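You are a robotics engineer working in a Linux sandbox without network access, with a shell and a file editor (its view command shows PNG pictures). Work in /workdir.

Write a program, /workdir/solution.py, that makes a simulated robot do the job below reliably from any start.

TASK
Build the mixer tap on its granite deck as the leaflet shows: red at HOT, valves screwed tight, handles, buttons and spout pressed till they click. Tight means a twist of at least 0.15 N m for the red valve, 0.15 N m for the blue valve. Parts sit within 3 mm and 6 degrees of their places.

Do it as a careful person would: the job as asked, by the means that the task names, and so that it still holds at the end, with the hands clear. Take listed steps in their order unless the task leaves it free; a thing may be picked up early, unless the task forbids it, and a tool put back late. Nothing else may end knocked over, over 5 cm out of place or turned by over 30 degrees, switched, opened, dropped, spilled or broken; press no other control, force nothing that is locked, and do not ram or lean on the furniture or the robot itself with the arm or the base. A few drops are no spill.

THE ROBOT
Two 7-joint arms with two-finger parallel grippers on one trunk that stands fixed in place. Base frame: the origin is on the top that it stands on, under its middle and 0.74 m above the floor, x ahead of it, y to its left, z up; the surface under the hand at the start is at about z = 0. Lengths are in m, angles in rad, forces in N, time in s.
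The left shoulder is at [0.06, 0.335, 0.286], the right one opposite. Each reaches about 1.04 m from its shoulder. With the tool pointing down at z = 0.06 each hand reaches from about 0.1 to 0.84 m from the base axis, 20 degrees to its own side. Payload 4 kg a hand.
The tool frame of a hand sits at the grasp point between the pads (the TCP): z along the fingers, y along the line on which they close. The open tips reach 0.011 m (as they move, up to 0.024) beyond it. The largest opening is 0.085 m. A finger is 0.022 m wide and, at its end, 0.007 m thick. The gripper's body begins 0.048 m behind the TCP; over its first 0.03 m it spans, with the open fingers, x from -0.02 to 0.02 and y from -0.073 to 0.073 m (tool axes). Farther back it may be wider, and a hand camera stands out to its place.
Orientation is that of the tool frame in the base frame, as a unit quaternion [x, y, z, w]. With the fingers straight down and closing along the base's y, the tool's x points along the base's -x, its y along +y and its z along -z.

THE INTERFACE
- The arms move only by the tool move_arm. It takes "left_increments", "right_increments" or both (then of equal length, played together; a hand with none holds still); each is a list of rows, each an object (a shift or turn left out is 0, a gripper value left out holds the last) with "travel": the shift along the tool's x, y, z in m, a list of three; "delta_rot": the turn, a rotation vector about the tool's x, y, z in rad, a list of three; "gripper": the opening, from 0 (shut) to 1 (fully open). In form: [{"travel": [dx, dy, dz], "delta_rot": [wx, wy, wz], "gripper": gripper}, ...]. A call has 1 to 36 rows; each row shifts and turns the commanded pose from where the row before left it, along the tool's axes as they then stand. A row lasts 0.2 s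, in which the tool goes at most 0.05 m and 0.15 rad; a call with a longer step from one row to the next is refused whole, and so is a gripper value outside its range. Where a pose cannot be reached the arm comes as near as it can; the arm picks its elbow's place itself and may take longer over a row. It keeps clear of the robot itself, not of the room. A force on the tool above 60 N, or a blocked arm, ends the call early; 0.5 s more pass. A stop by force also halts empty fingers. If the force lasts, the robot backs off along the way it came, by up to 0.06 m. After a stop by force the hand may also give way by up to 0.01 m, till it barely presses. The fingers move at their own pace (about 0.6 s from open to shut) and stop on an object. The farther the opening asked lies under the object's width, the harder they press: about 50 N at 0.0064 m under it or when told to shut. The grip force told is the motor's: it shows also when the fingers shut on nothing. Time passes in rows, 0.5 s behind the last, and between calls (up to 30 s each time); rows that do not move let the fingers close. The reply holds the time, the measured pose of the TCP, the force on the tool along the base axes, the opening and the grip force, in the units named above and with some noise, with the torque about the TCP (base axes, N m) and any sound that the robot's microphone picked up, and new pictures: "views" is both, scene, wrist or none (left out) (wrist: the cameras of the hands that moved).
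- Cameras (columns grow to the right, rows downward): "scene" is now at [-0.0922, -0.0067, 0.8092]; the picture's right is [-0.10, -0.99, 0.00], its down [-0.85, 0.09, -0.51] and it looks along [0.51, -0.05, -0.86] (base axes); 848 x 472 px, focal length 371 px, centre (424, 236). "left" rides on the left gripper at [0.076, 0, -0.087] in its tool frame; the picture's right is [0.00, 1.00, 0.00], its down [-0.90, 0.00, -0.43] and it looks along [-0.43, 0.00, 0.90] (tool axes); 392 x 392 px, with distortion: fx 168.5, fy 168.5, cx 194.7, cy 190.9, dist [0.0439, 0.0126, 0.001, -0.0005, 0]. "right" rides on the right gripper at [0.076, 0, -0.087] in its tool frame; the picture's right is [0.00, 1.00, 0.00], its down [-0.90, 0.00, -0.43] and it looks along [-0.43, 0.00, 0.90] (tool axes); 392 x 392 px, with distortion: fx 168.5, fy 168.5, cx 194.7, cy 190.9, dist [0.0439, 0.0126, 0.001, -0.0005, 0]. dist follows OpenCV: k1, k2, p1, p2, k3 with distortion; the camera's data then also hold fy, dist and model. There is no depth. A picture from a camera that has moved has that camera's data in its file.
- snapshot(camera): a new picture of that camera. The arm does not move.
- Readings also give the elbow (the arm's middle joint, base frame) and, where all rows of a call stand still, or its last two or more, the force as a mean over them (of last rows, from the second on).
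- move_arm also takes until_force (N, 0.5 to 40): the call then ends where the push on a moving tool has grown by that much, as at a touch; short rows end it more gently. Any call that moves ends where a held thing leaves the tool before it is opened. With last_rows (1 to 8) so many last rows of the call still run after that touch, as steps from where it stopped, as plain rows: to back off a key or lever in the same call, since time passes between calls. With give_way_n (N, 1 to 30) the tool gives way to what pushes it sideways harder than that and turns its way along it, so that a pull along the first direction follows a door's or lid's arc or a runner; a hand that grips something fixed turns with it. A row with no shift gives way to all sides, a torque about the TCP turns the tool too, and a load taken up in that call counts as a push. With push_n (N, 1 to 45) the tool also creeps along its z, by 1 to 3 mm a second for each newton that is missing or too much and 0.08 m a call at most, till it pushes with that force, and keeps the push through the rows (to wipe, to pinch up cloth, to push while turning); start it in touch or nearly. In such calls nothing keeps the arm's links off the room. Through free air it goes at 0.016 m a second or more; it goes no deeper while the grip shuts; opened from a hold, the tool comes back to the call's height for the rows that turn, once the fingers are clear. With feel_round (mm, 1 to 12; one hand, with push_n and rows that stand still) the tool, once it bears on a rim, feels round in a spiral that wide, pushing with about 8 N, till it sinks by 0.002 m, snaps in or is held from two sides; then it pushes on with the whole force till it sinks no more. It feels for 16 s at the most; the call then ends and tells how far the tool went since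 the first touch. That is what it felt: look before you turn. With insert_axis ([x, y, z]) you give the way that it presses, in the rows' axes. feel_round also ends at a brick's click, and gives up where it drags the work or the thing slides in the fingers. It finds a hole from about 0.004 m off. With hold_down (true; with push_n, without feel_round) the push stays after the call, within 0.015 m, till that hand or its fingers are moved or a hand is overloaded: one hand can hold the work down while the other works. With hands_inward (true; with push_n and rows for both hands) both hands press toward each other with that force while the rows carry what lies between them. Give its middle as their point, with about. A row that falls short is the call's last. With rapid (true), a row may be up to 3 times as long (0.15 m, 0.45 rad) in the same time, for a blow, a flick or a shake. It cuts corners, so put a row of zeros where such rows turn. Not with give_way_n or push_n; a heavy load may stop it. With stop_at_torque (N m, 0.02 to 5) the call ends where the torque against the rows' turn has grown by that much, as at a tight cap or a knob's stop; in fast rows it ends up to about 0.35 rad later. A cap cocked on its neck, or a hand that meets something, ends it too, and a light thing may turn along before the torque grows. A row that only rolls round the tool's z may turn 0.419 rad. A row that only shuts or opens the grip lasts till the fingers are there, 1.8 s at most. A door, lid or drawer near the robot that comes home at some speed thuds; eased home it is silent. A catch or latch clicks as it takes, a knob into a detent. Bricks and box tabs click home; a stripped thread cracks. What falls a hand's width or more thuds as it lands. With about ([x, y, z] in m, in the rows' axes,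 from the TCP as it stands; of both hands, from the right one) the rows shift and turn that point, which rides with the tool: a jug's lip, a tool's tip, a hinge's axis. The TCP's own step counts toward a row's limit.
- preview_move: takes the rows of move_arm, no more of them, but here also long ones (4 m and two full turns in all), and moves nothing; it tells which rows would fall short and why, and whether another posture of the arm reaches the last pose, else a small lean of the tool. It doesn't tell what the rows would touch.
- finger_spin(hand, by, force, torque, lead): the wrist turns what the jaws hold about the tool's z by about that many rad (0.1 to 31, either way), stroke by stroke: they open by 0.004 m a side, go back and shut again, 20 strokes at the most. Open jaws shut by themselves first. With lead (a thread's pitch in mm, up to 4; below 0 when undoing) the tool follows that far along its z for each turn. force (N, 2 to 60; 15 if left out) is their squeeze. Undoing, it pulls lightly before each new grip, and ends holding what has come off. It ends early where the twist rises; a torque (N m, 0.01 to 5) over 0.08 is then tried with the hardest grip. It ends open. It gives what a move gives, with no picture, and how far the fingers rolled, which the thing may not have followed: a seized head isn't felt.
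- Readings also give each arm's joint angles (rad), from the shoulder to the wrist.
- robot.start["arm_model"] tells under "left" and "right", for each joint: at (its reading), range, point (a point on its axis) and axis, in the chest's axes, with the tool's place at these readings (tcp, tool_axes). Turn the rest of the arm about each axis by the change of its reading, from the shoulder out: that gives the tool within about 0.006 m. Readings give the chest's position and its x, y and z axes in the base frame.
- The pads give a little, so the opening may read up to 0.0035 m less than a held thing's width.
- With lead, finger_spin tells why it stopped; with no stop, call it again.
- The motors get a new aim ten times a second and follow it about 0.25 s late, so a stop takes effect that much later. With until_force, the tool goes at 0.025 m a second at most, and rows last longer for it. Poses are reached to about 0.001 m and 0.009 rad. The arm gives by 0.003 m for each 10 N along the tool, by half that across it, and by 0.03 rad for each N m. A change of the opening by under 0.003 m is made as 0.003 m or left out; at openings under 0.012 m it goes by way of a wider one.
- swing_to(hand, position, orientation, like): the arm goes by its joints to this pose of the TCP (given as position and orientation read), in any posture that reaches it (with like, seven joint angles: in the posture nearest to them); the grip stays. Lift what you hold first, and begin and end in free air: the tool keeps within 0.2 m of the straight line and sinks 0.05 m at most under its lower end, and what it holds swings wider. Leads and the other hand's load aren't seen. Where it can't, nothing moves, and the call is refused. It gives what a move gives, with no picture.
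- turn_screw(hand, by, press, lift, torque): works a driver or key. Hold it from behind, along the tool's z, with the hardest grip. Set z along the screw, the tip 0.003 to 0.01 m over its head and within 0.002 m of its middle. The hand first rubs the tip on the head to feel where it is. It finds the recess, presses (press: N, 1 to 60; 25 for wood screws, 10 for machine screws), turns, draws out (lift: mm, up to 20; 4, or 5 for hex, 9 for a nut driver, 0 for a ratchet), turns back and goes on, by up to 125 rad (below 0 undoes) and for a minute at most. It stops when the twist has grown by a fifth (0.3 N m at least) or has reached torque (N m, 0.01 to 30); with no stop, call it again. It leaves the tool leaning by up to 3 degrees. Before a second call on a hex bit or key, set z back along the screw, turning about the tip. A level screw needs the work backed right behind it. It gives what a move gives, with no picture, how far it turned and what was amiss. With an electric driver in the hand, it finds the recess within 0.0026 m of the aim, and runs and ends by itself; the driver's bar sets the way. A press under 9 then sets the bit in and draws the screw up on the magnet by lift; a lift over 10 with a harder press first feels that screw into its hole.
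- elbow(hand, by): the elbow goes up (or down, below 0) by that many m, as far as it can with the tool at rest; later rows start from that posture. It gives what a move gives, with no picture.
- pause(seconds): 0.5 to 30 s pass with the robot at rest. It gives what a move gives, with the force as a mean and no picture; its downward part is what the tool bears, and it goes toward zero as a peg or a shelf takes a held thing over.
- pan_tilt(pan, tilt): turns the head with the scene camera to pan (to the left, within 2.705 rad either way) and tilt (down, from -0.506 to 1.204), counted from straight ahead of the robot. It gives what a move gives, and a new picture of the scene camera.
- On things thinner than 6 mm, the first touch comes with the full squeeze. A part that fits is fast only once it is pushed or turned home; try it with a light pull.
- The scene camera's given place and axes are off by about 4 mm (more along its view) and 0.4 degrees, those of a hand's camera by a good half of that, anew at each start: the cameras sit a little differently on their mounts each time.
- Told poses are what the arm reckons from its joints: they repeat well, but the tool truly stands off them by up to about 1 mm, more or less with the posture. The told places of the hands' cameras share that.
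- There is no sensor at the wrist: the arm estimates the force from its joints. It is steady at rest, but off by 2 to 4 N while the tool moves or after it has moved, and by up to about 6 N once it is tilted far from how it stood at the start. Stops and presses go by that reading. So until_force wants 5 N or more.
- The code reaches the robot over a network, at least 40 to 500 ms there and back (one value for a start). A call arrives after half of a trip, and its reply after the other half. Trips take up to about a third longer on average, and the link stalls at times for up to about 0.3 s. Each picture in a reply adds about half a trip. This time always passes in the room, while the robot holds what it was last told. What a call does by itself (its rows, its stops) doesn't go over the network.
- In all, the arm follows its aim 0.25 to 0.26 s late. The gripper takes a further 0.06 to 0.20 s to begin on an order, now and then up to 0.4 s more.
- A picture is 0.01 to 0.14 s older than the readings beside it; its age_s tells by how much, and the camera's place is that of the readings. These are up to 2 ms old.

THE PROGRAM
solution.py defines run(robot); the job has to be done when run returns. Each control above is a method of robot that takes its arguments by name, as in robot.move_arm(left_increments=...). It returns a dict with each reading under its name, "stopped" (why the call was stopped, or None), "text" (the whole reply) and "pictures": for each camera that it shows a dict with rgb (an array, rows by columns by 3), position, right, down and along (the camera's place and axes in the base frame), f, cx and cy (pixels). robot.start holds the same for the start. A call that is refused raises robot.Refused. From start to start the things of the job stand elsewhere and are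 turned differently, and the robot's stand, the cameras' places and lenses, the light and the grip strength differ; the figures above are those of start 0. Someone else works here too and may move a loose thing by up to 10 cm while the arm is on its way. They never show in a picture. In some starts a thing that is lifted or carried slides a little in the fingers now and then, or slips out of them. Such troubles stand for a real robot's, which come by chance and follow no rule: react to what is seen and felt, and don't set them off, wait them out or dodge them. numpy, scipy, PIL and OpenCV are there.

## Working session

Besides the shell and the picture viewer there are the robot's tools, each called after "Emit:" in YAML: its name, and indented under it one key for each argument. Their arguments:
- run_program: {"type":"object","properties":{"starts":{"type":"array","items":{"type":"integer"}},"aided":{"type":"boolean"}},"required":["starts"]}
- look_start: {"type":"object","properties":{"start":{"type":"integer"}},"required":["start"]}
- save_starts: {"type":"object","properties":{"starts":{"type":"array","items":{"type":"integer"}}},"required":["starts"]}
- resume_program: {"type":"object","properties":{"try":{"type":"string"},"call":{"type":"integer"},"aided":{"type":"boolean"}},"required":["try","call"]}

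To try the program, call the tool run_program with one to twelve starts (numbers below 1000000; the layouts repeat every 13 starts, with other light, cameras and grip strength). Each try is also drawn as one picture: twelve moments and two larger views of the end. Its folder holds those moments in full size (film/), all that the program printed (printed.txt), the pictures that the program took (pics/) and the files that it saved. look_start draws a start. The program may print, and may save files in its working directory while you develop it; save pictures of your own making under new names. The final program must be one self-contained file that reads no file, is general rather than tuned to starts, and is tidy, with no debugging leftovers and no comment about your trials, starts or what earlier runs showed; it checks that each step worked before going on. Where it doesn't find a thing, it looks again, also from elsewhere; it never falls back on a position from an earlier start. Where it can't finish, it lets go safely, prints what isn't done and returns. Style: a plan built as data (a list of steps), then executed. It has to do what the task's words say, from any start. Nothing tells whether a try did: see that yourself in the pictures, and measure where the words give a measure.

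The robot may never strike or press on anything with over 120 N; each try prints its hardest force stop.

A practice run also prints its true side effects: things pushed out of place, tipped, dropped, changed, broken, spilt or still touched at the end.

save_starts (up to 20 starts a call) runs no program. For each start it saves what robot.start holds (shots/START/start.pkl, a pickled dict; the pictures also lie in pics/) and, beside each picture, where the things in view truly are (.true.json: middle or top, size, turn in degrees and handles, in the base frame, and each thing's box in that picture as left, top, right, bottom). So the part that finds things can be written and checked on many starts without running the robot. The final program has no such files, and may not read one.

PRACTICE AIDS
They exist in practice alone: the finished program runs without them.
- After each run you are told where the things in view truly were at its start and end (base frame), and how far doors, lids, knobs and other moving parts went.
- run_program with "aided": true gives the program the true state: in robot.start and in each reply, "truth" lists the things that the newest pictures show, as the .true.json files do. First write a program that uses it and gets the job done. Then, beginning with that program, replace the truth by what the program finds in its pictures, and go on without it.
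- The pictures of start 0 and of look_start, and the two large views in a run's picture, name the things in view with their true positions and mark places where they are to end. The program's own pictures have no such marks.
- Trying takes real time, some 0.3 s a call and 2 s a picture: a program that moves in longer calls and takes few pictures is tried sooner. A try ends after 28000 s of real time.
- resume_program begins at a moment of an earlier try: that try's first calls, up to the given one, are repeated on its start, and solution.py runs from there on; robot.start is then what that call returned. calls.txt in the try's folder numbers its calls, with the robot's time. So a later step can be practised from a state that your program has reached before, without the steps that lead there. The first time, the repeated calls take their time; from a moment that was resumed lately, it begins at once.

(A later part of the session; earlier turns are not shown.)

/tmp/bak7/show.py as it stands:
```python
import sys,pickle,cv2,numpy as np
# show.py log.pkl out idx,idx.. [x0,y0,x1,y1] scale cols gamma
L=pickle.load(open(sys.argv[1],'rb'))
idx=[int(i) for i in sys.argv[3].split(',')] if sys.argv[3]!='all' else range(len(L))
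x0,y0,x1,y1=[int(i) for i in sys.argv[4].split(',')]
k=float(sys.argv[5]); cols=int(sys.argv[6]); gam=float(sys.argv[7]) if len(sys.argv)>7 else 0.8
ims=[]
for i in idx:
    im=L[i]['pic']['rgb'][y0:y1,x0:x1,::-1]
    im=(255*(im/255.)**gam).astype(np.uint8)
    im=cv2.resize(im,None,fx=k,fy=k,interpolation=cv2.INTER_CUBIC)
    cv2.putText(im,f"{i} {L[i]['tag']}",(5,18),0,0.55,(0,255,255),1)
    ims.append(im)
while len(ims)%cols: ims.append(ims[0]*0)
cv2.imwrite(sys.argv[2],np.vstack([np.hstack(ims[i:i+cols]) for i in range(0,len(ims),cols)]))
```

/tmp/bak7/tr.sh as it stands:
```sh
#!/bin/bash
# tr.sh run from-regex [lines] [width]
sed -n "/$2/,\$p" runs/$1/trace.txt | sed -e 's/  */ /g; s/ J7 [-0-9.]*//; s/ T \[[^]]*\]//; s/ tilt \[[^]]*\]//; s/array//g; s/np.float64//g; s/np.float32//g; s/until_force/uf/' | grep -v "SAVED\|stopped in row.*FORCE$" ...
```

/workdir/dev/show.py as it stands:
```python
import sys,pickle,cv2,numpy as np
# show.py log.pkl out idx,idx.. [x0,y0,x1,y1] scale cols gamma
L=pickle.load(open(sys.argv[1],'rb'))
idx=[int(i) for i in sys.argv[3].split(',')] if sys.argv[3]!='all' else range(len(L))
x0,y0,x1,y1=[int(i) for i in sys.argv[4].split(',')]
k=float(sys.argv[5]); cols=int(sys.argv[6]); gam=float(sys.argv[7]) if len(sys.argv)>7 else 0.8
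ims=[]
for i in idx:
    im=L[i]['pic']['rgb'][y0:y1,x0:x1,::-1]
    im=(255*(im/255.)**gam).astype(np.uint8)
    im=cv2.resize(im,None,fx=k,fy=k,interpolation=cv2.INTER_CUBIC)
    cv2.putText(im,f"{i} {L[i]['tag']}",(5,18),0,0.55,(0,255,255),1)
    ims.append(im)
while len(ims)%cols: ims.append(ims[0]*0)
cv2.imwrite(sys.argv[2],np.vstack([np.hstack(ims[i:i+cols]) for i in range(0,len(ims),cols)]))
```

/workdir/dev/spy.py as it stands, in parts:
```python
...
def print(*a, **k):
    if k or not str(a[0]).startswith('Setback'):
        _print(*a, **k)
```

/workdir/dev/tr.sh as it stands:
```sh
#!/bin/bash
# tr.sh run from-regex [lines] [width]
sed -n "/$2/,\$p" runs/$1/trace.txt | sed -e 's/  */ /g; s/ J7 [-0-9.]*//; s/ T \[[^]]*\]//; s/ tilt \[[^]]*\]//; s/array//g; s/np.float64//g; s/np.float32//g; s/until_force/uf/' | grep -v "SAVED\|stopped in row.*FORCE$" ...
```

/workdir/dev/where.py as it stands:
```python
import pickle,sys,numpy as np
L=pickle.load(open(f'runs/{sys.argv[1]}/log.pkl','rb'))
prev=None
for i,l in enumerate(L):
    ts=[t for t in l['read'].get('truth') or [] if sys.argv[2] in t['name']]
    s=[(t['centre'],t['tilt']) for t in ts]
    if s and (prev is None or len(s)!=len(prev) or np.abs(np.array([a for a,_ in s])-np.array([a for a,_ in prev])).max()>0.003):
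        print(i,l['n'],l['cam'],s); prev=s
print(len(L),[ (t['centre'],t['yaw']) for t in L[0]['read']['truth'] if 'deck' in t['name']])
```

```bash
cd /workdir; python3 - <<'E'
import pickle
L=pickle.load(open('runs/045_start113/log.pkl','rb'))
for i in range(83,104):
    l=L[i]; print(i,l['n'],l['cam'],[(t['name'][:12],t['centre'],t['tilt']) for t in l['read'].get('truth') or [] if 'sleeve' in t['name'] or 'handle' in t['name']])
E
python3 dev/show.py runs/045_start113/log.pkl v/k113a.png 82,85,86 96,130,296,330 2.5 3; dev/tr.sh 045_start113 "===== cross handle .cold" 60 170
```

```text
83 361 right [('spline sleev', [0.507, -0.212, 0.131], 0), ('spline sleev', [0.297, 0.134, 0.017], 0), ('cross handle', [0.279, 0.032, 0.026], 0), ('cross handle', [0.223, -0.025, 0.026], 0)]
84 362 right [('spline sleev', [0.507, -0.212, 0.131], 0), ('spline sleev', [0.297, 0.134, 0.017], 0), ('cross handle', [0.279, 0.032, 0.026], 0), ('cross handle', [0.223, -0.025, 0.026], 0)]
85 369 right [('spline sleev', [0.507, -0.212, 0.131], 0), ('spline sleev', [0.393, -0.06, 0.131], 0), ('cross handle', [0.279, 0.032, 0.026], 0), ('cross handle', [0.223, -0.025, 0.026], 0)]
86 371 right [('spline sleev', [0.507, -0.212, 0.131], 0), ('spline sleev', [0.393, -0.06, 0.131], 0), ('cross handle', [0.279, 0.032, 0.026], 0), ('cross handle', [0.223, -0.025, 0.026], 0)]
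87 381 right [('spline sleev', [0.507, -0.212, 0.131], 0), ('spline sleev', [0.393, -0.06, 0.131], 0), ('cross handle', [0.279, 0.032, 0.026], 0), ('cross handle', [0.223, -0.025, 0.026], 0)]
88 382 right [('spline sleev', [0.507, -0.212, 0.131], 0), ('spline sleev', [0.393, -0.06, 0.131], 0), ('cross handle', [0.279, 0.032, 0.026], 0), ('cross handle', [0.223, -0.025, 0.026], 0)]
89 387 right [('spline sleev', [0.507, -0.212, 0.131], 0), ('spline sleev', [0.393, -0.06, 0.131], 0), ('cross handle', [0.506, -0.212, 0.172], 0), ('cross handle', [0.223, -0.025, 0.026], 0)]
90 393 right [('spline sleev', [0.507, -0.212, 0.131], 0), ('spline sleev', [0.393, -0.06, 0.131], 0), ('cross handle', [0.507, -0.212, 0.141], 0), ('cross handle', [0.223, -0.025, 0.026], 0)]
91 403 right [('spline sleev', [0.507, -0.212, 0.131], 0), ('spline sleev', [0.393, -0.06, 0.131], 0), ('cross handle', [0.507, -0.212, 0.14], 0), ('cross handle', [0.223, -0.025, 0.026], 0)]
92 404 right [('spline sleev', [0.507, -0.212, 0.131], 0), ('spline sleev', [0.393, -0.06, 0.131], 0), ('cross handle', [0.507, -0.212, 0.14], 0), ('cross handle', [0.223, -0.025, 0.026], 0)]
93 411 right [('spline sleev', [0.507, -0.212, 0.131], 0), ('spline sleev', [0.393, -0.06, 0.131], 0), ('cross handle', [0.507, -0.212, 0.14], 0), ('cross handle', [0.224, -0.025, 0.026], 0)]
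94 413 right [('spline sleev', [0.507, -0.212, 0.131], 0), ('spline sleev', [0.393, -0.06, 0.131], 0), ('cross handle', [0.507, -0.212, 0.14], 0), ('cross handle', [0.224, -0.025, 0.026], 0)]
95 415 right [('spline sleev', [0.507, -0.212, 0.131], 0), ('spline sleev', [0.393, -0.06, 0.131], 0), ('cross handle', [0.507, -0.212, 0.14], 0), ('cross handle', [0.224, -0.025, 0.026], 0)]
96 417 right [('spline sleev', [0.507, -0.212, 0.131], 0), ('spline sleev', [0.393, -0.06, 0.131], 0), ('cross handle', [0.507, -0.212, 0.14], 0), ('cross handle', [0.224, -0.025, 0.026], 0)]
97 419 right [('spline sleev', [0.507, -0.212, 0.131], 0), ('spline sleev', [0.393, -0.06, 0.131], 0), ('cross handle', [0.507, -0.212, 0.14], 0), ('cross handle', [0.224, -0.025, 0.026], 0)]
98 421 right [('spline sleev', [0.507, -0.212, 0.131], 0), ('spline sleev', [0.393, -0.06, 0.131], 0), ('cross handle', [0.507, -0.212, 0.14], 0), ('cross handle', [0.224, -0.025, 0.026], 0)]
99 424 right [('spline sleev', [0.507, -0.212, 0.131], 0), ('spline sleev', [0.393, -0.06, 0.131], 0), ('cross handle', [0.507, -0.212, 0.14], 0), ('cross handle', [0.224, -0.025, 0.026], 0)]
100 425 right [('spline sleev', [0.507, -0.212, 0.131], 0), ('spline sleev', [0.393, -0.06, 0.131], 0), ('cross handle', [0.507, -0.212, 0.14], 0), ('cross handle', [0.224, -0.025, 0.026], 0)]
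101 430 right [('spline sleev', [0.507, -0.212, 0.131], 0), ('spline sleev', [0.393, -0.06, 0.131], 0), ('cross handle', [0.507, -0.212, 0.14], 0), ('cross handle', [0.397, -0.069, 0.172], 1)]
102 436 right [('spline sleev', [0.507, -0.212, 0.131], 0), ('spline sleev', [0.34, -0.014, 0.007], 90), ('cross handle', [0.507, -0.212, 0.14], 0), ('cross handle', [0.397, -0.069, 0.171], 1)]
103 442 right [('spline sleev', [0.507, -0.212, 0.131], 0), ('spline sleev', [0.34, -0.014, 0.007], 90), ('cross handle', [0.507, -0.212, 0.14], 0), ('cross handle', [0.397, -0.07, 0.141], 0)]
===== cross handle (cold)
plan right cost 0.28 lean 0.0 0.0 to tilt 0 [397.3 -69.5 123.8] room 21.6
403 856.2 R 16 [85.0] [253.2 -84.4 109.5] yaw -90.0 F [-1.9, -0.4, -0.5] w 0.0853 0.1 pic91 
A [-0.5 0.5 0. ] r[-0. 0. 17.3] 0.58
404 857.5 R 3 [52.5] [223.5 -24.4 76.9] yaw -89.1 F [-1.7, 2.1, 2.1] w 0.0531 0.0 pic92 
B [-0.2 0.4 0. ] r[-0. 0. -0.1] 0.61 AB [-0.1 0.1 -0.1] r[-0. 0. 3.3] 0.57
truth TRUE [-0.2 -0.1 0.3] yaw -1 tilt 0
405 859.4 R 6 {'uf': 10} [222.9 -24.9 48.7] yaw -89.2 F [0.7, -0.5, 0.5] w 0.0531 0.0 
406 860.2 R 1 [222.7 -25. 44.5] yaw -88.5 F [-0.3, -1.0, -0.2] w 0.0531 0.0 
407 861.7 R 1 [0.0] [222.9 -25. 44.9] yaw -88.5 F [-0.1, -0.8, 0.0] w 0.0365 49.7 
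408 862.8 R 2 [223.3 -25.3 74.9] yaw -88.5 F [-0.8, -0.5, -0.1] w 0.0365 49.4 
409 864.3 R 3 [42.5] [223.2 -25.3 74.8] yaw -88.5 F [-0.8, -0.6, 0.6] w 0.0423 0.0 
410 865.5 R 1 [0.0] [223.2 -25.3 74.7] yaw -88.5 F [-0.9, -0.5, 0.8] w 0.0 27.1 
dropped -1
411 866.3 R 1 [223.2 -25.3 74.8] yaw -88.5 F [-0.8, -0.6, 0.8] w 0.0 26.8 pic93 
412 867.6 R 1 [52.5] [223.2 -25.3 74.8] yaw -88.5 F [-0.7, -0.6, 0.7] w 0.0525 0.1 
413 869.2 R 5 [223. -25.2 124.9] yaw -88.5 F [0.7, -1.1, 1.4] w 0.0525 0.0 pic94 
seen 0.0
SETBACK it slipped out of the fingers
415 873.8 R 19 [85.0] [235.4 -40.9 72.8] yaw 127.6 F [-0.1, -0.4, 1.9] w 0.0853 0.0 pic95 
417 876.8 R 11 [85.0] [241.8 -16.8 73.4] yaw -157.5 F [-1.4, -0.1, -0.5] w 0.0853 0.0 pic96 
419 879.8 R 11 [85.0] [218.2 -5.8 100.3] yaw -77.4 F [-1.5, -0.3, -0.7] w 0.0853 0.1 pic97 
421 883.0 R 12 [85.0] [202.9 -24.1 72.8] yaw -2.7 F [-1.0, 1.2, 1.2] w 0.0853 0.1 pic98 
study [223.2 -25.1 0. ] 4 ((0.36), 0, ([223.4, -25. , 25.8]), 'TRUE [ 0.4 -0.5 0.2] yaw 0 tilt 0')
plan right cost 0.28 lean 0.0 0.0 to tilt 0 [397.3 -69.5 123.8] room 21.2
424 896.1 R 13 [85.0] [254.5 -84.9 109.6] yaw -89.5 F [-2.6, 0.1, 0.5] w 0.0853 0.1 pic99 
A [ 0.4 -0.2 -0. ] r[-0. 0. 39.1] 0.67
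425 897.4 R 3 [52.5] [222.9 -24.5 76. ] yaw -87.2 F [-0.8, 0.4, -0.2] w 0.0525 0.1 pic100 
B [-0.3 0.6 0. ] r[-0. -0. -0.2] 0.59 AB [-0.1 0.2 -0.2] r[-0. -0. -1.4] 0.58
truth TRUE [ 0.1 -0.4 0.5] yaw -2 tilt 0
426 899.3 R 6 {'uf': 10} [224.8 -25.2 48.1] yaw -87.2 F [-0.1, 1.0, 0.5] w 0.0525 0.0 
427 900.1 R 1 [223.3 -24.3 45. ] yaw -87.2 F [0.8, -1.3, -0.9] w 0.0525 0.0 
428 901.1 R 1 [0.0] [223.3 -24.5 45.2] yaw -87.2 F [0.7, -1.5, -0.1] w 0.0365 49.8 
429 902.1 R 2 [223.6 -24.7 76.1] yaw -87.2 F [-0.3, 1.2, -0.6] w 0.0365 49.6 
430 905.4 R 13 [396.5 -69.6 191.6] yaw -97.7 F [-2.1, 0.3, -1.1] w 0.0365 49.6 pic101 
deck [-0.4 -0.1 -0. ] r[0. 0. 0.2]
431 906.6 R 2 [397.5 -69.2 182.3] yaw -97.7 F [-0.1, 1.0, -2.0] w 0.0365 49.8 
432 907.4 R 1 [396.8 -69.1 182.2] yaw -97.7 F [-1.0, 1.6, -2.2] w 0.0365 49.9 
433 908.8 R 7 {'uf': 6} [397.4 -68.5 175.1] yaw -97.7 F [-1.2, 0.0, 0.3] w 0.0365 49.5 
foot 65.1
434 926.0 R 3 {'push_n': 10, 'feel_round': 5} [400.6 -72.7 174.6] yaw -98.6 F [-2.8, 5.1, 5.7] w 0.0365 49.7 
 >> the right tool went since the first touch: [0.0032, -0.004, -0.0005]
felt 64.6
435 927.0 R 2 [401.7 -75.1 188.2] yaw -98.6 F [-0.8, 1.6, -1.4] w 0.0365 49.3 
436 928.4 R 4 [396.9 -69.2 190.2] yaw -98.1 F [-0.5, -0.8, -0.2] w 0.0365 50.1 pic102 
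deck [ 0.1 -0. 0.1] r[ 0. 0. -0.3]
437 929.6 R 2 [397.1 -69.2 183.4] yaw -98.1 F [-1.2, -1.3, -2.6] w 0.0365 49.6 
438 930.4 R 1 [397. -69. 181.8] yaw -97.7 F [-0.8, -1.0, -1.4] w 0.0365 50.5 
439 932.5 R 7 {'uf': 6} [397.5 -69.6 160.9] yaw -97.5 F [-2.8, -0.2, 1.0] w 0.0365 50.3 
foot 50.9
440 934.8 R 12 {'uf': 26} [397.5 -69.6 160.8] yaw -97.5 F [-3.7, -0.6, 4.1] w 0.0365 49.8 
proud 0.8
441 935.8 R 1 [52.5] [397.5 -69.6 159.5] yaw -97.5 F [-1.6, 0.9, 2.1] w 0.0525 0.1 
442 937.2 R 4 [397.8 -69.1 201.5] yaw -97.5 F [-2.6, 0.9, 1.0] w 0.0525 0.0 pic103 
deck [0.1 0. 0.2] r[0. 0. 1.7]
seen 0.47
443 938.7 R 1 [13.0] [397.6 -69.4 204.6] yaw -97.5 F [-2.4, 0.0, 1.7] w 0.0136 0.2 
444 940.0 R 3 {'uf': 12} [398. -69.2 193.8] yaw -97.5 F [-0.9, 0.4, 1.4] w 0.0136 0.0 
445 940.8 R 1 [13.0] [398. -69.2 193.9] yaw -97.5 F [-0.8, 0.3, 1.3] w 0.0136 0.1 
446 942.7 R 6 {'uf': 6} [397.4 -70. 181.8] yaw -97.5 F [-1.6, 2.4, 3.3] w 0.0136 0.0 
```

View /workdir/v/k113a.png

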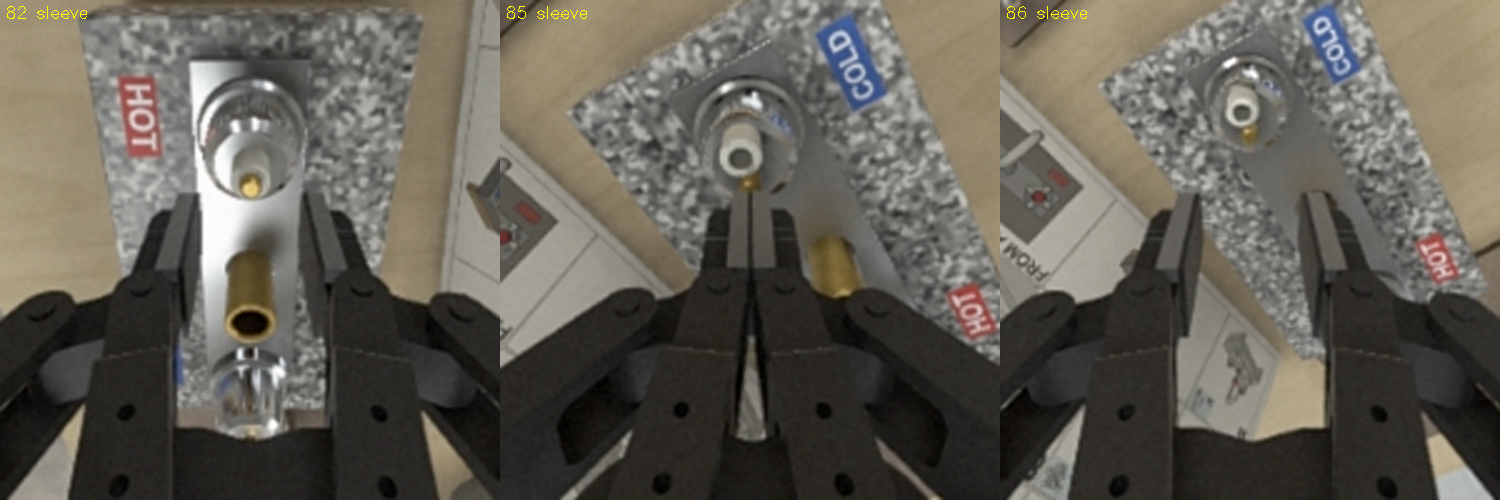

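```bash
cd /workdir; sed -n 128,207p dev/c2_parts.py; grep -n "^def \|^class " dev/c1_vision.py; sed -n '/^def ring_scores/,/^def [a-q]/p' dev/c1_vision.py | head -50
```

```text
def ring_guesses(views, area, half, kind):
    for point, score in peaks(*ring_scores(views, area, half, kind.rings), 6):
        frame = upright(point, yaw_of(area))
        if kind.marks:
            frame, marked = best_turn(views, frame, kind.marks, 2 * np.pi / kind.symmetry)
            score = (score + 2 * marked) / 2.2
        if kind.tint is None or hue(views, frame, kind) > 0:
            yield Part(kind, frame, score)


def spout_near(views, frame):
    """The pose that fits the views best among those close to that of a standing spout."""
    crests = grid(upright(frame[:3, 3] + ARCH_RADIUS * heading(yaw_of(frame))), 0.008, 0.008, 0.002).reshape(-1, 3)
    frames = np.array([upright(crest - ARCH_RADIUS * heading(yaw), yaw) @ SPOUT_LEAN
                       for crest in crests for yaw in yaw_of(frame) + np.linspace(-0.16, 0.16, 9)])
    return frames[edge_scores(views, frames, SPOUT.marks, 0.002).argmax()]


def shows_flange(views, feet):
    """Whether all views show chrome at the flange of a spout on each foot. This tells its stem from its outlet."""
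    points = feet[:, None] + grid(pose(0.029 * UP), 0.016, 0.016, 0.004).reshape(-1, 3)
    return np.all([np.mean(cold + ~seen, 1) > 0.12 for cold, _, seen in (off_brown(view, points) for view in views)], 0)


def spout_guesses(views, area, half):
    """Tries the spout's outline, turned all ways, wherever in the area its flange may be."""
    views = [view.whole() for view in views]
    feet = grid(area, *half, 0.004).reshape(-1, 3)
    feet = feet[shows_flange(views, feet)]
    outline = Tube(np.vstack([SPOUT.marks.points[1:16:2], SPOUT.marks.points[19::4]]), TUBE_RADIUS)
    guesses = []
    for yaw in np.radians(np.arange(0, 360, 6)) if len(feet) else ():
        frames = np.tile(upright((0, 0, 0), yaw) @ SPOUT_LEAN, (len(feet), 1, 1))
        frames[:, :3, 3] = feet
        guesses += [(score, foot, yaw) for foot, score in peaks(feet, edge_scores(views, frames, outline, 0.004), 3)]
    for _, foot, yaw in sorted(guesses, key=lambda guess: -guess[0])[:12]:
        frame = fit_edges(views, spout_near(views, upright(foot, yaw)), SPOUT.edges, SPOUT_SPREAD).frame
        if shows_flange(views, frame[None, :3, 3])[0]:
            yield Part(SPOUT, frame, 1.3 * edge_scores(views, frame[None], SPOUT.marks, 0.0015)[0])


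def brassy(view, points):
    colours, seen = view.sample(points)
    return seen * ramp((colours[..., 1] - colours[..., 2]) / (colours.sum(2) + 15), 0.1, 0.22)


def find_spigot(view, frame):
    """The foot of a spout that hangs at about `frame`, from a side view of its brass spigot; None if not seen."""
    points = grid(frame @ pose((0, 0, 0.0065), (np.pi / 2, 0, 0)), 0.045, 0.035, 0.001)
    brass = brassy(view, points)
    middle, _ = next(peaks(points, blur(cv2.blur(brass, (17, 19)) - cv2.blur(brass, (25, 27)), 1), 1))
    guess = shifted(frame, middle - carry(frame, (0, 0, 0.0065)))
    fit = fit_edges([view], guess, [SPIGOT], (0.003, 0, 0, 0, 0, 0))
    return fit.frame[:3, 3] if fit.support > 0.5 else None


def guess_parts(views, area, half, kinds, levels=(None,)):
    """Parts that may stand in an area: as they are laid out, or with their feet at the given levels."""
    guesses = []
    for kind in dict.fromkeys(kinds):
        for level in levels:
            plane = raised_to(area, kind.stored if level is None else level)
            guesses += spout_guesses(views, plane, half) if kind is SPOUT else ring_guesses(views, plane, half, kind)
    return guesses


def choose_parts(guesses, wanted, known):
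    """The best guesses for the wanted kinds (a list, with repeats) that stand clear of each other and the known."""
    wanted, found = list(wanted), []
    for guess in sorted(guesses, key=lambda part: -part.score):
        if guess.score > 0.55 and guess.kind in wanted and not any(overlap(guess, part) for part in known + found):
            wanted.remove(guess.kind)
            found.append(guess)
    return found


def overlap(one, other):
    a, b = (part.columns[-1:] if part.kind is SPOUT else part.columns for part in (one, other))
    return (norm(a[:, None, :2] - b[:, :2], axis=2) < 0.8 * (a[:, None, 3] + b[:, 3])).any()
20:def pose(position=(0, 0, 0), turn=(0, 0, 0)):
27:def upright(position, yaw=0.0):
31:def tool_down(position, yaw):
36:def shifted(frame, shift):
40:def raised_to(frame, z):
44:def carry(frame, points):
48:def turn_of(frame):
52:def yaw_of(frame):
56:def tilt_of(frame):
60:def top_heading(frame):
65:def wrap(angle, period=2 * np.pi):
69:def heading(angle):
73:def unit(vectors):
91:def camera_frame(picture):
98:class View:
139:def grid(frame, half_x, half_y, step):
146:def blur(image, sigma):
150:def ramp(values, low, high):
159:class Edge:
179:class Tube:
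195:class Gleam(Tube):
210:class Balls:
222:class Turned:
248:def circle(radius, z=0.0, tint=None, wall=0.0, y=0.0):
253:def repeated(points, across, count):
259:def measure_edge(view, frame, edge, reach):
276:class Fit:
282:def fit_edges(views, frame, edges, spread, reaches=(0.002, 0.0012, 0.0008)):
313:def ring_scores(views, frame, half, edges, step=0.00075):
328:def edge_scores(views, frames, edge, slack):
346:def best_turn(views, frame, edge, period, slack=0.0012):
354:def edge_field(view, points, tint):
365:def peaks(points, scores, count, apart=0.012):
385:def grain(view, deck):
392:def match_grain(one, other, reach, half=16, stride=18):
412:def vertex(before, peak, after):
416:def on_level(eye, rays, z):
420:def calibrate(views, mount, deck):
450:def register(view, deck, speckle, within=0.006):
470:def mosaic(views, deck):
475:def socket_edges():
480:def find_sockets(views, deck):
491:def map_deck(views, deck):
def ring_scores(views, frame, half, edges, step=0.00075):
    """Places on the x-y plane of `frame`, and how well level edges fit the views there (up to 1)."""
    scores = 0
    for edge in edges:
        points = grid(shifted(frame, edge.points[0, 2] * UP), *half, step)
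        fields, sights = zip(*(edge_field(view, points, edge.tint) for view in views))
        field = np.sum(fields, 0) / np.maximum(np.sum(sights, 0), min(len(views), 1.5))
        cells = np.round(edge.points[:, :2] / step).astype(int)
        size = abs(cells).max()
        kernel = np.zeros((2 * size + 1, 2 * size + 1), complex)
        np.add.at(kernel, tuple((size - cells).T), (edge.across @ (1, -1j, 0)) ** (2 if edge.tint is None else 1))
        scores = scores + fftconvolve(field, kernel, "same").real / len(cells) / len(edges)
    return grid(frame, *half, step), scores


def edge_scores(views, frames, edge, slack):
```

```bash
cd /workdir; cat dev/c2b_stray.py; python3 dev/where.py 045_start108 "sleeve" | tail -12;  python3 dev/where.py 045_start115 "plate" | tail
```

```text
# ----------------------------------------------------------------------------------------------
# Parts that have fallen or been moved: their edges are tried in each pose that they may rest in
# ----------------------------------------------------------------------------------------------

SIGHT_LEVEL = 0.018  # about how far the middle of a part lies over what it rests on
RISES = (0, 0.009, 0.019, 0.029, 0.039)  # it may rest on a mat or on other parts


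@dataclass
class Body:
    """A part as a solid that may rest in any of several poses."""
    edges: list
    rests: list
    waist: float  # how far over its foot it is best gripped from the side
    lying: float = np.pi / 2  # the tilt at which it is laid down on the way from upside down to upright
    clear: float = 0.29  # the least score at which its edges count as seen

    def lowest(self, frame):
        """How low it reaches at `frame`."""
        eye = carry(inverse(frame), frame[:3, 3] - (0.01, 0.01, 1))
        return min(carry(frame, edge.seen_from(eye)[0])[:, 2].min() for edge in self.edges)


def rests(*tilts, spins=(0,)):
    """Turns that tilt a part by so many degrees toward all sides."""
    return [upright((0, 0, 0), yaw) @ pose(turn=(0, tilt, 0)) @ upright((0, 0, 0), spin)
            for tilt in np.radians(tilts) for spin in np.radians(spins)
            for yaw in np.linspace(0, 2 * np.pi, round(30 * np.sin(tilt)) or 1, endpoint=False)]


PLATE_SIDES = repeated(np.linspace((0.028, -0.1, 0.01), (0.028, 0.1, 0.01), 40), np.tile((1.0, 0, 0), (40, 1)), 2)
SPOKES = heading(np.arange(4) * np.pi / 2)
VALVE_BODY = Body([Turned((0, 0), (8.5, 0), (8.5, 8), (13.3, 8), (13.3, 22.5), (10.7, 22.5), (10.7, 28), (3.5, 28),
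                          (3.5, 56), (0, 56))], rests(0, 25, 65, 80, 95, 110), 0.018, clear=0.23)
BUTTON_BODY = Body([Turned((0, 0), (5.3, 0), (5.3, 5), (10.4, 5), (10.4, 14.5), (0, 15.5))],
                   rests(0, 42, 90, 135, 180), 0.01)
BODIES = {
    RED_VALVE: VALVE_BODY, BLUE_VALVE: VALVE_BODY, RED_BUTTON: BUTTON_BODY, BLUE_BUTTON: BUTTON_BODY,
    ROSETTE: Body([Turned((15, 0), (26, 0), (26, 6), (23.5, 9.5), (15, 9.5))],
                  rests(0, 16, 70, 110, 164, 180), 0.004, 1.3),
    SHROUD: Body([Turned((15.8, 0), (20.5, 0), (20.5, 24.5), (15, 29.5), (4.3, 29.5))],
                 rests(0, 18, 90, 162, 180), 0.014),
    SLEEVE: Body([Turned((4, 0), (7.5, 0), (7.5, 15.5), (4, 15.5))], rests(0, 45, 90), 0.008, clear=0.36),
    HANDLE: Body([Turned((0, 20), (8.8, 0), (13.3, 0), (13.3, 32.5), (6, 32.5), (0, 26)),
                  Balls(SPOKES * 0.024 + 0.0265 * UP, 0.0042),
                  *(Tube(np.outer(np.linspace(0.015, 0.021, 5), spoke) + 0.0265 * UP, 0.0028) for spoke in SPOKES)],
                 rests(0, 15, 168, 180, spins=range(0, 90, 15)) + rests(67, 80, spins=[45]), 0.017, 1.3, 0.17),
    COLLAR: Body([Turned((13.2, 0), (23.5, 0), (23.5, 4), (20.2, 8), (20.2, 29.5), (13.2, 29.5))],
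                 rests(0, 18, 90, 160, 180), 0.021),
    BUSH: Body([Turned((13.4, 0), (18.5, 0), (18.5, 10), (13.4, 10))], rests(0, 20, 65, 90), 0.005),
    SPOUT: Body([SPOUT.marks, SPIGOT, Turned((0, 0), (8.7, 0), (8.7, 19), (17, 19), (17, 29), (10.5, 29))], [], 0.06),
}


def sketch(view, frame, edges, middle, step):
    """A filter that finds the edges of a part at `frame` on a level grid round `middle`, and their number."""
    eye = carry(inverse(frame), view.eye)
    points, across, _ = map(np.vstack, zip(*(edge.seen_from(eye) for edge in edges)))
    here, ahead = (on_level(view.eye, carry(frame, each) - view.eye, middle[2]) - middle
                   for each in (points, points + np.cross(across, eye - points) / 100))
    cells = np.round(here[:, :2] / step).astype(int)
    size = abs(cells).max(0)
    kernel = np.zeros(2 * size + 1, complex)
    np.add.at(kernel, tuple((size - cells).T), -(unit(ahead - here) @ (1, -1j, 0)) ** 2)
    return kernel, len(cells)


def resting_guesses(views, spot, kind, step=0.001):
    """For each pose that a part may rest in, its best places near a spot: on the level of the spot or risen over it."""
    body, middle = BODIES[kind], spot + SIGHT_LEVEL * UP
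    points = grid(pose(middle), *[0.05 + kind.height / 2] * 2, step)
    fields = [edge_field(view, points, None)[0] for view in views]
    slants = [(middle - view.eye)[:2] / (middle - view.eye)[2] / step for view in views]
    for turn in body.rests:
        frame = shifted(turn, spot - (*carry(turn, kind.middle)[:2], body.lowest(turn)))
        kernels, counts = zip(*(sketch(view, frame, body.edges, middle, step) for view in views))
        fits = [blur(fftconvolve(field, kernel, "same").real, 1) for field, kernel in zip(fields, kernels)]
        scores = np.array([sum(np.roll(fit, np.round(rise * slant).astype(int), (0, 1))
                               for fit, slant in zip(fits, slants)) for rise in RISES]) / sum(counts)
        places = np.dstack([points[..., :2] - middle[:2], np.take(RISES, scores.argmax(0))])
        for place, score in peaks(places, scores.max(0), 3, 0.035):
            nearness = 1 / (1 + (norm(place[:2]) / (0.05 + kind.height)) ** 2)
            yield Part(kind, shifted(frame, place), score * nearness * np.mean(counts) ** 0.3)


def find_resting(views, spot, kind, taken):
    """The likeliest pose of a part that rests near a spot, away from the points that other things take up."""
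    body = BODIES[kind]
    for _ in range(2):
        guesses = sorted((guess for guess in resting_guesses(views, spot, kind)
                          if norm(taken - guess.middle, axis=1).min() > 0.016 and rightly_coloured(views, guess)),
                         key=lambda part: -part.score)
        if not guesses:
            return None
        spot = np.append(guesses[0].middle[:2], spot[2])
    level = [guess for guess in guesses[14:] if abs(guess.frame[2, 2]) > 0.999]
    rated = []
    for guess in guesses[:14] + level[:4]:
        tips = 0.12 * (abs(guess.frame[2, 2]) < 0.999)
        spread = (0.002, 0.002, 0.003, tips, tips, 0.1 if kind.marks else 0)
        frame = fit_edges(views, guess.frame, body.edges, spread, (0.003, 0.002, 0.0012)).frame
        counts = [sum(len(edge.seen_from(carry(inverse(frame), view.eye))[0]) for view in views) for edge in body.edges]
        score = np.average([edge_scores(views, frame[None], edge, 0.0008)[0] for edge in body.edges], weights=counts)
        part = Part(kind, frame, score)
        part.score *= stands_out(views, part) if kind.tint is None else rightly_coloured(views, part)
        rated.append((part.score * np.sqrt(sum(counts)) * (1 - tips / 3), part))
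    return max(rated, key=lambda pair: pair[0])[1]


def brass_spots(views, area, half):
    """Places over an area at which the views agree on a piece of brass like the spout's spigot."""
    layers = np.array([grid(raised_to(area, z), *half, 0.002) for z in np.arange(0.01, 0.2, 0.004)])
    scores = []
    for points in layers:
        blobs = [np.maximum(blur(brass, 1.5) - blur(brass, 8), 0) for brass in (brassy(view, points) for view in views)]
        scores.append(np.mean([one * other for one, other in itertools.combinations(blobs, 2)], 0))
    return [point for point, score in peaks(layers, np.array(scores), 2, 0.08) if score > 0.1]


def best_tubes(views, frames, line, count):
    """Those of the frames, well apart, at which the views show a chrome tube along a line."""
    scores = np.max([edge_scores(views, frames, Tube(line, share * TUBE_RADIUS), 0.003) for share in (0.7, 1)], 0)
    ends = frames[:, :3] @ np.append(line[-1], 1)
    scores[ends[:, 2] < 0] = -1
    return [frames[norm(ends - end, axis=1).argmin()] for end, _ in peaks(ends, scores, count, 0.02)]


def find_fallen_spout(views, spot):
    """The spout however it rests near a spot: its stem is tried all round its spigot, and its arch round the stem."""
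    line, turns, parts = SPOUT.marks.points, np.radians(np.arange(0, 360, 3)), []
    for spigot in brass_spots(views, pose(spot), (0.13, 0.13)):
        stems = np.array([upright(spigot, yaw) @ pose(turn=(0, tilt, 0)) @ pose(-0.008 * UP)
                          for tilt in turns[8:53] for yaw in turns])
        for stem in best_tubes(views, stems, line[:16:2], 6):
            spun = np.array([stem @ upright((0, 0, 0), turn) for turn in turns])
            for frame in best_tubes(views, spun, line[22::2], 2):
                tube = Gleam(line, TUBE_RADIUS, BRASS) if abs(frame[2, 1]) > 0.9 else SPOUT.marks
                for _ in range(3):
                    frame = fit_edges(views, frame, [tube] + BODIES[SPOUT].edges[1:], (0.005,) * 3 + (0.08,) * 3,
                                      (0.004, 0.002, 0.0012)).frame
                parts.append(Part(SPOUT, frame, edge_scores(views, frame[None], tube, 0.001)[0]))
    return max(parts, key=lambda part: part.score, default=None)


def find_slanted_plate(views, area):
    """The plate where it lies aslant on other things, from its outer holes; None if it isn't there."""
    holes = [peak for z in np.arange(0.01, 0.165, 0.006)
             for peak in peaks(*ring_scores(views, raised_to(area, z), (0.22, 0.22), [circle(0.015)], 0.001), 8, 0.03)]
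    frames = []
    for (hot, _), (cold, _) in itertools.combinations(holes, 2):
        x, y, z = cold - hot
        if abs(norm(cold - hot) - 2 * SOCKETS["cold"]) < 0.005:
            slant = upright((hot + cold) / 2, np.arctan2(-x, y)) @ pose(turn=(np.arctan2(z, np.hypot(x, y)), 0, 0))
            frames += [slant @ pose(turn=(0, roll, 0)) @ pose(-PLATE.height * UP)
                       for roll in np.linspace(-0.45, 0.45, 7)]
    if not frames:
        return None
    edges = PLATE.edges + [PLATE_SIDES]
    scores = sum(edge_scores(views, np.array(frames), edge, 0.002) for edge in edges)
    fits = [fit_edges(views, frames[index], edges, (0.003, 0.003, 0.004, 0.03, 0.1, 0.03), (0.003, 0.002, 0.0012)).frame
            for index in np.argsort(-scores)[:8]]
    scores = np.mean([edge_scores(views, np.array(fits), edge, 0.0012) for edge in edges], 0)
    note("slanted", np.round(scores, 2))
    return Part(PLATE, fits[scores.argmax()], scores.max()) if scores.max() > 0.45 else None


def hidden(eye, points, columns):
    """Whether one of the columns stands in the line of sight to each point, or right behind it."""
    blocked = False
    for z in np.arange(points[..., 2].min() - 0.01, min(eye[2] - 0.03, 0.2), 0.015):
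        passed = on_level(eye, points.reshape(-1, 3) - eye, z)[:, None, :2]
        tall = columns[columns[:, 2] > z - 0.008]
        blocked |= (norm(passed - tall[:, :2], axis=2) < tall[:, 3] + 0.003).any(1)
    return blocked.reshape(points.shape[:-1])


def warmth(colours):
    return np.log(np.maximum(colours[..., 0], 0) + 12) - np.log(np.maximum(colours[..., 2], 0) + 12)


def off_brown(view, points):
    """How much colder, and how much warmer, than the bench and the mats a view is at points (each up to 1)."""
    colours, seen = view.sample(points)
    warm = warmth(colours) - np.percentile(warmth(blur(view.rgb, 2)[20:210:4, ::4]), 70)
    return ramp(warm, -0.09, -0.19), ramp(warm, 0.2, 0.4), seen


def stands_out(views, part):
    """Whether the views show something else than the bench or a mat at a part's waist."""
    points = carry(part.frame, circle(0.3 * part.kind.width, BODIES[part.kind].waist).points)[None]
    return np.median([np.mean(np.add(*off_brown(view, points)[:2])) for view in views]) > 0.35


def rightly_coloured(views, part):
    """Whether two of the views show a red or blue part's own colour, rather than the other, where it should be."""
    kind = part.kind
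    if kind.tint is None:
        return True
    points = carry(part.frame, circle(0.3 * kind.width, kind.rings[0].points[0, 2] - 0.0035).points)[None]
    colours = [view.sample(points)[0] for view in views]
    own, other = (sorted(np.mean(each @ tint > 0.3 * each.mean(2)) for each in colours)[-2]
                  for tint in (kind.tint, RED + BLUE - kind.tint))
    return own > max(other, 0.4)


def odd_spots(views, area, half, columns, size, step=0.003):
    """Places on the bench where something of about a size stands out."""
    points = grid(raised_to(area, SIGHT_LEVEL), *half, step)
    total = count = 0
    for view in views:
        cold, warm, seen = off_brown(view, points)
        floor = cv2.dilate(cv2.erode(np.uint8((cold > 0.1) | ~seen), np.ones((23, 23))), np.ones((27, 27)))
        seen &= (floor == 0) & ~hidden(view.eye, points, columns)
        total, count = total + seen * (cold + warm), count + seen
    odd = total / np.maximum(count, 1)
    around = blur(odd, 0.025 / step) / (blur(np.float32(count > 0), 0.025 / step) + 0.01)
    spots = peaks(points, blur(odd, size / 3 / step) - around, 4, 0.045)
    return [point * (1, 1, 0) for point, score in spots if score > 0.22]


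def new_spots(before, view, columns):
    """Places on the bench and the mats that were bare in one view of the head and no longer are in another."""
    (points, old, was_seen), (_, colours, seen) = (from_above(each, SIGHT_LEVEL) for each in (before, view))
    old, warm = blur(warmth(old), 0.7), blur(warmth(colours), 0.7)
    wood = np.percentile(old[seen], 90)
    bare = cv2.erode(np.uint8(was_seen & (old > 0.5 * wood)), np.ones((3, 3))) > 0
    change = blur(seen * bare * ramp(abs(warm - old) / wood, 0.25, 0.6), 1.5)
    spots = np.array([point for point, score in peaks(points, change, 10, 0.05) if score > 0.2]).reshape(-1, 3)
    return [spot * (1, 1, 0) for spot in spots if not hidden(view.eye, spot[None], columns)[0]]


def on_mat(point, mats, margin=0.0):
    return any((abs(carry(inverse(mat), point)[:2]) < np.add(MAT_HALF, margin)).all() for mat in mats)


def bare_spots(view, mats):
    """Places on the bench and the mats that the head's view shows to be clear, each with the radius that is."""
    points, colours, seen = from_above(view, MAT_TOP / 2)
    shades = blur(np.log(colours), 0.7)
    rough = np.hypot(*np.gradient(shades, axis=(0, 1))).max(2)
    near = np.any([(abs(carry(inverse(mat), points)[..., :2]) < (0.17, 0.28)).all(2) for mat in mats], 0)
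    brown = warmth(colours) > 0.45 * np.percentile(warmth(colours)[near & seen], 80)
    brink = cv2.dilate(cv2.erode(np.uint8(~brown), np.ones((25, 25))), np.ones((41, 41))) > 0
    room = distance_transform_edt(seen & near & brown & ~brink & (rough < 0.06)) * BENCH_STEP
    return [(np.append(point[:2], MAT_TOP * on_mat(point, mats)), radius)
            for point, radius in peaks(points, room, 24, 0.06) if radius > 0.018]
278 1173 right [([0.3, 0.051, 0.017], 0)]
281 1179 right [([0.495, -0.16, 0.131], 0)]
290 1197 right [([0.3, 0.051, 0.017], 0)]
291 1199 right [([0.495, -0.16, 0.131], 0)]
359 1336 right [([0.3, 0.051, 0.017], 0)]
361 1347 right [([0.495, -0.16, 0.131], 0), ([0.3, 0.051, 0.017], 0)]
379 1493 left [([0.3, 0.051, 0.017], 0)]
407 1626 left [([0.495, -0.16, 0.131], 0)]
408 1628 left [([0.3, 0.051, 0.017], 0)]
607 2828 left [([0.495, -0.16, 0.131], 0)]
608 2830 left [([0.3, 0.051, 0.017], 0)]
628 [([0.429, -0.1, 0.062], 137.0)]
0 5 scene [([0.692, -0.405, 0.022], 0)]
19 48 right [([0.601, -0.25, 0.017], 26)]
24 [([0.484, -0.128, 0.062], 128.0)]
```

```bash
cd /workdir; dev/tr.sh 045_start108 "===== sleeve .hot" 400 150 | grep -v "^[0-9]* [0-9.]* [LR] " | head -50;  python3 dev/where.py 045_start108 "sleeve" | head -12
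```

```text
===== sleeve (hot)
plan right cost 0.13 lean 0.0 -0.0 to tilt 0 [ 495.9 -160.5 122.4] room 18.1
A [ 0.1 -0.7 -0. ] r[0. 0. 0.] 0.86
B [ 0.1 -0.2 0. ] r[ 0. 0. -0.] 0.84 AB [ 0.1 -0.1 0. ] r[-0. 0. -0.] 0.83
truth TRUE [-0.3 0.6 -0. ] yaw 0 tilt 0
dropped 4
deck [0.5 0.1 0.9] r[-0. 0. 1.6]
seen 0.0
SETBACK it slipped out of the fingers
study [398.9 50.8 0. ] 4 ((0.24), 91, ([393.1, 39.6, 17.4]), 'TRUE [ -0.7 71.5 105.2] yaw -30 tilt 0')
study [339.6 176.7 0. ] 4 ((0.8), 0, ([352.7, 160.2, 17. ]), 'TRUE [-0.7 -0.2 -0. ] yaw -45 tilt 0')
plan right cost 0.13 lean 0.0 -0.0 to tilt 0 [ 496.2 -159.9 122.4] room 30.2
A [-0.5 0.1 -0. ] r[-0. -0. 0.] 0.9
B [ 0.5 0.3 -0. ] r[ 0. -0. 0.] 0.68 AB [ 0.1 0. -0.2] r[ 0. -0. -0.] 0.77
truth TRUE [-0.3 -0.2 0.2] yaw -45 tilt 0
deck [-0.6 -0.4 0.8] r[ 0. 0. -0.4]
foot 50.5
proud 0.5
deck [ 0.3 -0. 0.9] r[-0. -0. -0.5]
seen 0.36
touched 49.4
pressed -0.6
===== sleeve (cold)
plan right cost 0.2 lean 0.0 -0.0 to tilt 0 [363.6 -38.7 122.4] room 18.1
A [ 0.2 -0.8 -0. ] r[-0. -0. 0.] 0.9
B [ 0. 0.2 -0. ] r[ 0. -0. -0.] 0.78 AB [-0. 0.1 -0.1] r[ 0. -0. -0.] 0.86
truth TRUE [-0.4 -0.1 0.1] yaw 0 tilt 0
 >> heard: thud
dropped 11
deck [-0.2 0.4 0.3] r[-0. -0. -0.2]
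seen 0.46
touched 45.7
pressed -13.9
SETBACK it is not in its place
study [350.4 -6.1 72.4] 4 ((0.21), 96, ([366.3, -11. , 78. ]), 'TRUE [ 58.5 -87.9 28.6] yaw -20 tilt 0')
study [297.2 134.3 0. ] 4 ((0.0), 92, ([240.8, 167. , 15.8]), 'TRUE [ 2.5 42. -123.3] yaw -33 tilt 0')
new []
spots [367.1 -10.1 9. ] [] [([401. , 223.3, 0. ]), ([519.8, 104.5, 0. ]), ([483.7, 140.5, 0. ]), ([432.8, 191.5, 0. ])]
study [401. 223.3 0. ] 4 ((0.0), 50, ([409.5, 191.6, 18.9]), 'TRUE [115.5 24.5 133.5] yaw -31 tilt 0')
study [519.8 104.5 0. ] 4 ((0.23), 107, ([521.5, 112.4, 16.3]), 'TRUE [ 61.5 117.7 -187.6] yaw -33 tilt 0')
study [483.7 140.5 0. ] 4 ((0.0), 90, ([415.2, 120.7, 6.9]), 'TRUE [ -9.9 122.6 55.7] yaw -43 tilt 0')
study [432.8 191.5 0. ] 4 ((0.0), 96, ([424.5, 131.5, 7.2]), 'TRUE [ 6.3 27.7 -145.9] yaw -31 tilt 0')
spots [282.1 35.7 0. ] [] [([50.5, -8.2, 0. ]), ([191.8, -84.9, 0. ]), ([ 269.5, -164.4, 0. ]), ([277.6, 239.4, 0. ])]
preview left hand would fall short: row 2 (row 2: the arm would meet the robot's body; short by 0.059 m and 0.768 rad; no clear posture reaches the la
preview left hand would fall short: row 2 (row 2: the arm would meet the robot's body; short by 0.044 m and 0.506 rad; no clear posture reaches the la
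preview left hand would fall short: row 2 (row 2: the arm would meet the robot's body; short by 0.063 m and 0.96 rad; no clear posture reaches the las
preview left hand would fall short: row 2, 3 (row 2: the arm would meet the robot's body; short by 0.035 m and 0.314 rad; no clear posture reaches the
preview left hand would fall short: row 2, 3 (row 2: the arm would meet the robot's body; short by 0.028 m and 0.192 rad; no clear posture reaches the
preview left hand would fall short: row 2 (row 2: the arm would meet the robot's body; short by 0.056 m and 0.489 rad; no clear posture reaches the la
study [50.5 -8.2 0. ] 2 ((0.39), 55, ([ 50.9, -17.1, 43.7]), 'TRUE [-125.3 -55.6 -220.5] yaw 10 tilt 0')
0 5 scene [([0.339, 0.177, 0.017], 0), ([0.297, 0.134, 0.017], 0)]
64 294 right [([0.375, 0.103, 0.017], 0), ([0.297, 0.134, 0.017], 0)]
68 302 right [([0.352, 0.16, 0.017], 0), ([0.297, 0.134, 0.017], 0)]
76 321 right [([0.497, -0.159, 0.162], 0), ([0.297, 0.134, 0.017], 0)]
77 326 right [([0.495, -0.16, 0.131], 0), ([0.297, 0.134, 0.017], 0)]
80 344 right [([0.495, -0.16, 0.131], 0), ([0.3, 0.051, 0.017], 0)]
91 374 left [([0.3, 0.051, 0.017], 0)]
198 1013 right [([0.495, -0.16, 0.131], 0), ([0.3, 0.051, 0.017], 0)]
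199 1015 right [([0.3, 0.051, 0.017], 0)]
217 1051 right [([0.495, -0.16, 0.131], 0), ([0.3, 0.051, 0.017], 0)]
220 1057 right [([0.3, 0.051, 0.017], 0)]
225 1067 right [([0.495, -0.16, 0.131], 0)]
```

```bash
cd /workdir; python3 - <<'E'
import pickle
L=pickle.load(open('runs/045_start108/log.pkl','rb'))
for i in range(78,100):
    l=L[i]; print(i,l['n'],l['cam'],[(t['centre'],t.get('box')) for t in l['read'].get('truth') or [] if 'sleeve' in t['name'] and t['centre'][2]<0.1])
E
python3 dev/show.py runs/045_start108/log.pkl v/k108a.png 80,91,92,93 0,0,392,392 1.9 2; grep -c . runs/045_start108/trace.txt; grep "SETBACK\|^plan" runs/045_start108/trace.txt | tail -22 | cut -c1-130
```

```text
78 336 right [([0.297, 0.134, 0.017], None)]
79 337 right [([0.297, 0.134, 0.017], None)]
80 344 right [([0.3, 0.051, 0.017], None)]
81 346 right [([0.3, 0.051, 0.017], None)]
82 355 right [([0.3, 0.051, 0.017], None)]
83 357 right [([0.3, 0.051, 0.017], None)]
84 359 right [([0.3, 0.051, 0.017], None)]
85 361 right [([0.3, 0.051, 0.017], None)]
86 363 right [([0.3, 0.051, 0.017], None)]
87 365 right [([0.3, 0.051, 0.017], None)]
88 367 right [([0.3, 0.051, 0.017], None)]
89 369 right [([0.3, 0.051, 0.017], None)]
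90 372 scene [([0.3, 0.051, 0.017], None)]
91 374 left [([0.3, 0.051, 0.017], None)]
92 376 left [([0.3, 0.051, 0.017], None)]
93 378 left [([0.3, 0.051, 0.017], None)]
94 380 left [([0.3, 0.051, 0.017], None)]
95 382 left [([0.3, 0.051, 0.017], None)]
96 384 left [([0.3, 0.051, 0.017], None)]
97 386 left [([0.3, 0.051, 0.017], None)]
98 388 left [([0.3, 0.051, 0.017], None)]
99 390 left [([0.3, 0.051, 0.017], None)]
2777
plan right cost 0.13 lean 0.0 -0.0 to tilt 0 [ 495.6 -160.2   82.4] room 28.3
plan right cost 0.2 lean 0.0 -0.0 to tilt 0 [363.3 -39.   82.4] room 28.5
plan right cost 0.13 lean 0.0 -0.0 to tilt 0 [ 495.8 -160.4   92.4] room 20.6
plan right cost 0.51 lean 0.0 -0.0 to tilt 0 [363.4 -38.9  92.4] room 6.0
plan right cost 0.13 lean 0.0 -0.0 to tilt 0 [ 495.9 -160.5  122.4] room 18.1
SETBACK it slipped out of the fingers
plan right cost 0.13 lean 0.0 -0.0 to tilt 0 [ 496.2 -159.9  122.4] room 30.2
plan right cost 0.2 lean 0.0 -0.0 to tilt 0 [363.6 -38.7 122.4] room 18.1
SETBACK it is not in its place
SETBACK no hand can carry the sleeve
SETBACK no hand can carry the sleeve
SETBACK Error Traceback (most recent call last):
SETBACK no hand can carry the sleeve
SETBACK no hand can carry the sleeve
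SETBACK no hand can carry the sleeve
SETBACK no hand can carry the sleeve
SETBACK no hand can carry the sleeve
SETBACK no hand can carry the sleeve
SETBACK no hand can carry the sleeve
SETBACK no hand can carry the sleeve
SETBACK no hand can carry the sleeve
SETBACK no hand can carry the sleeve
```

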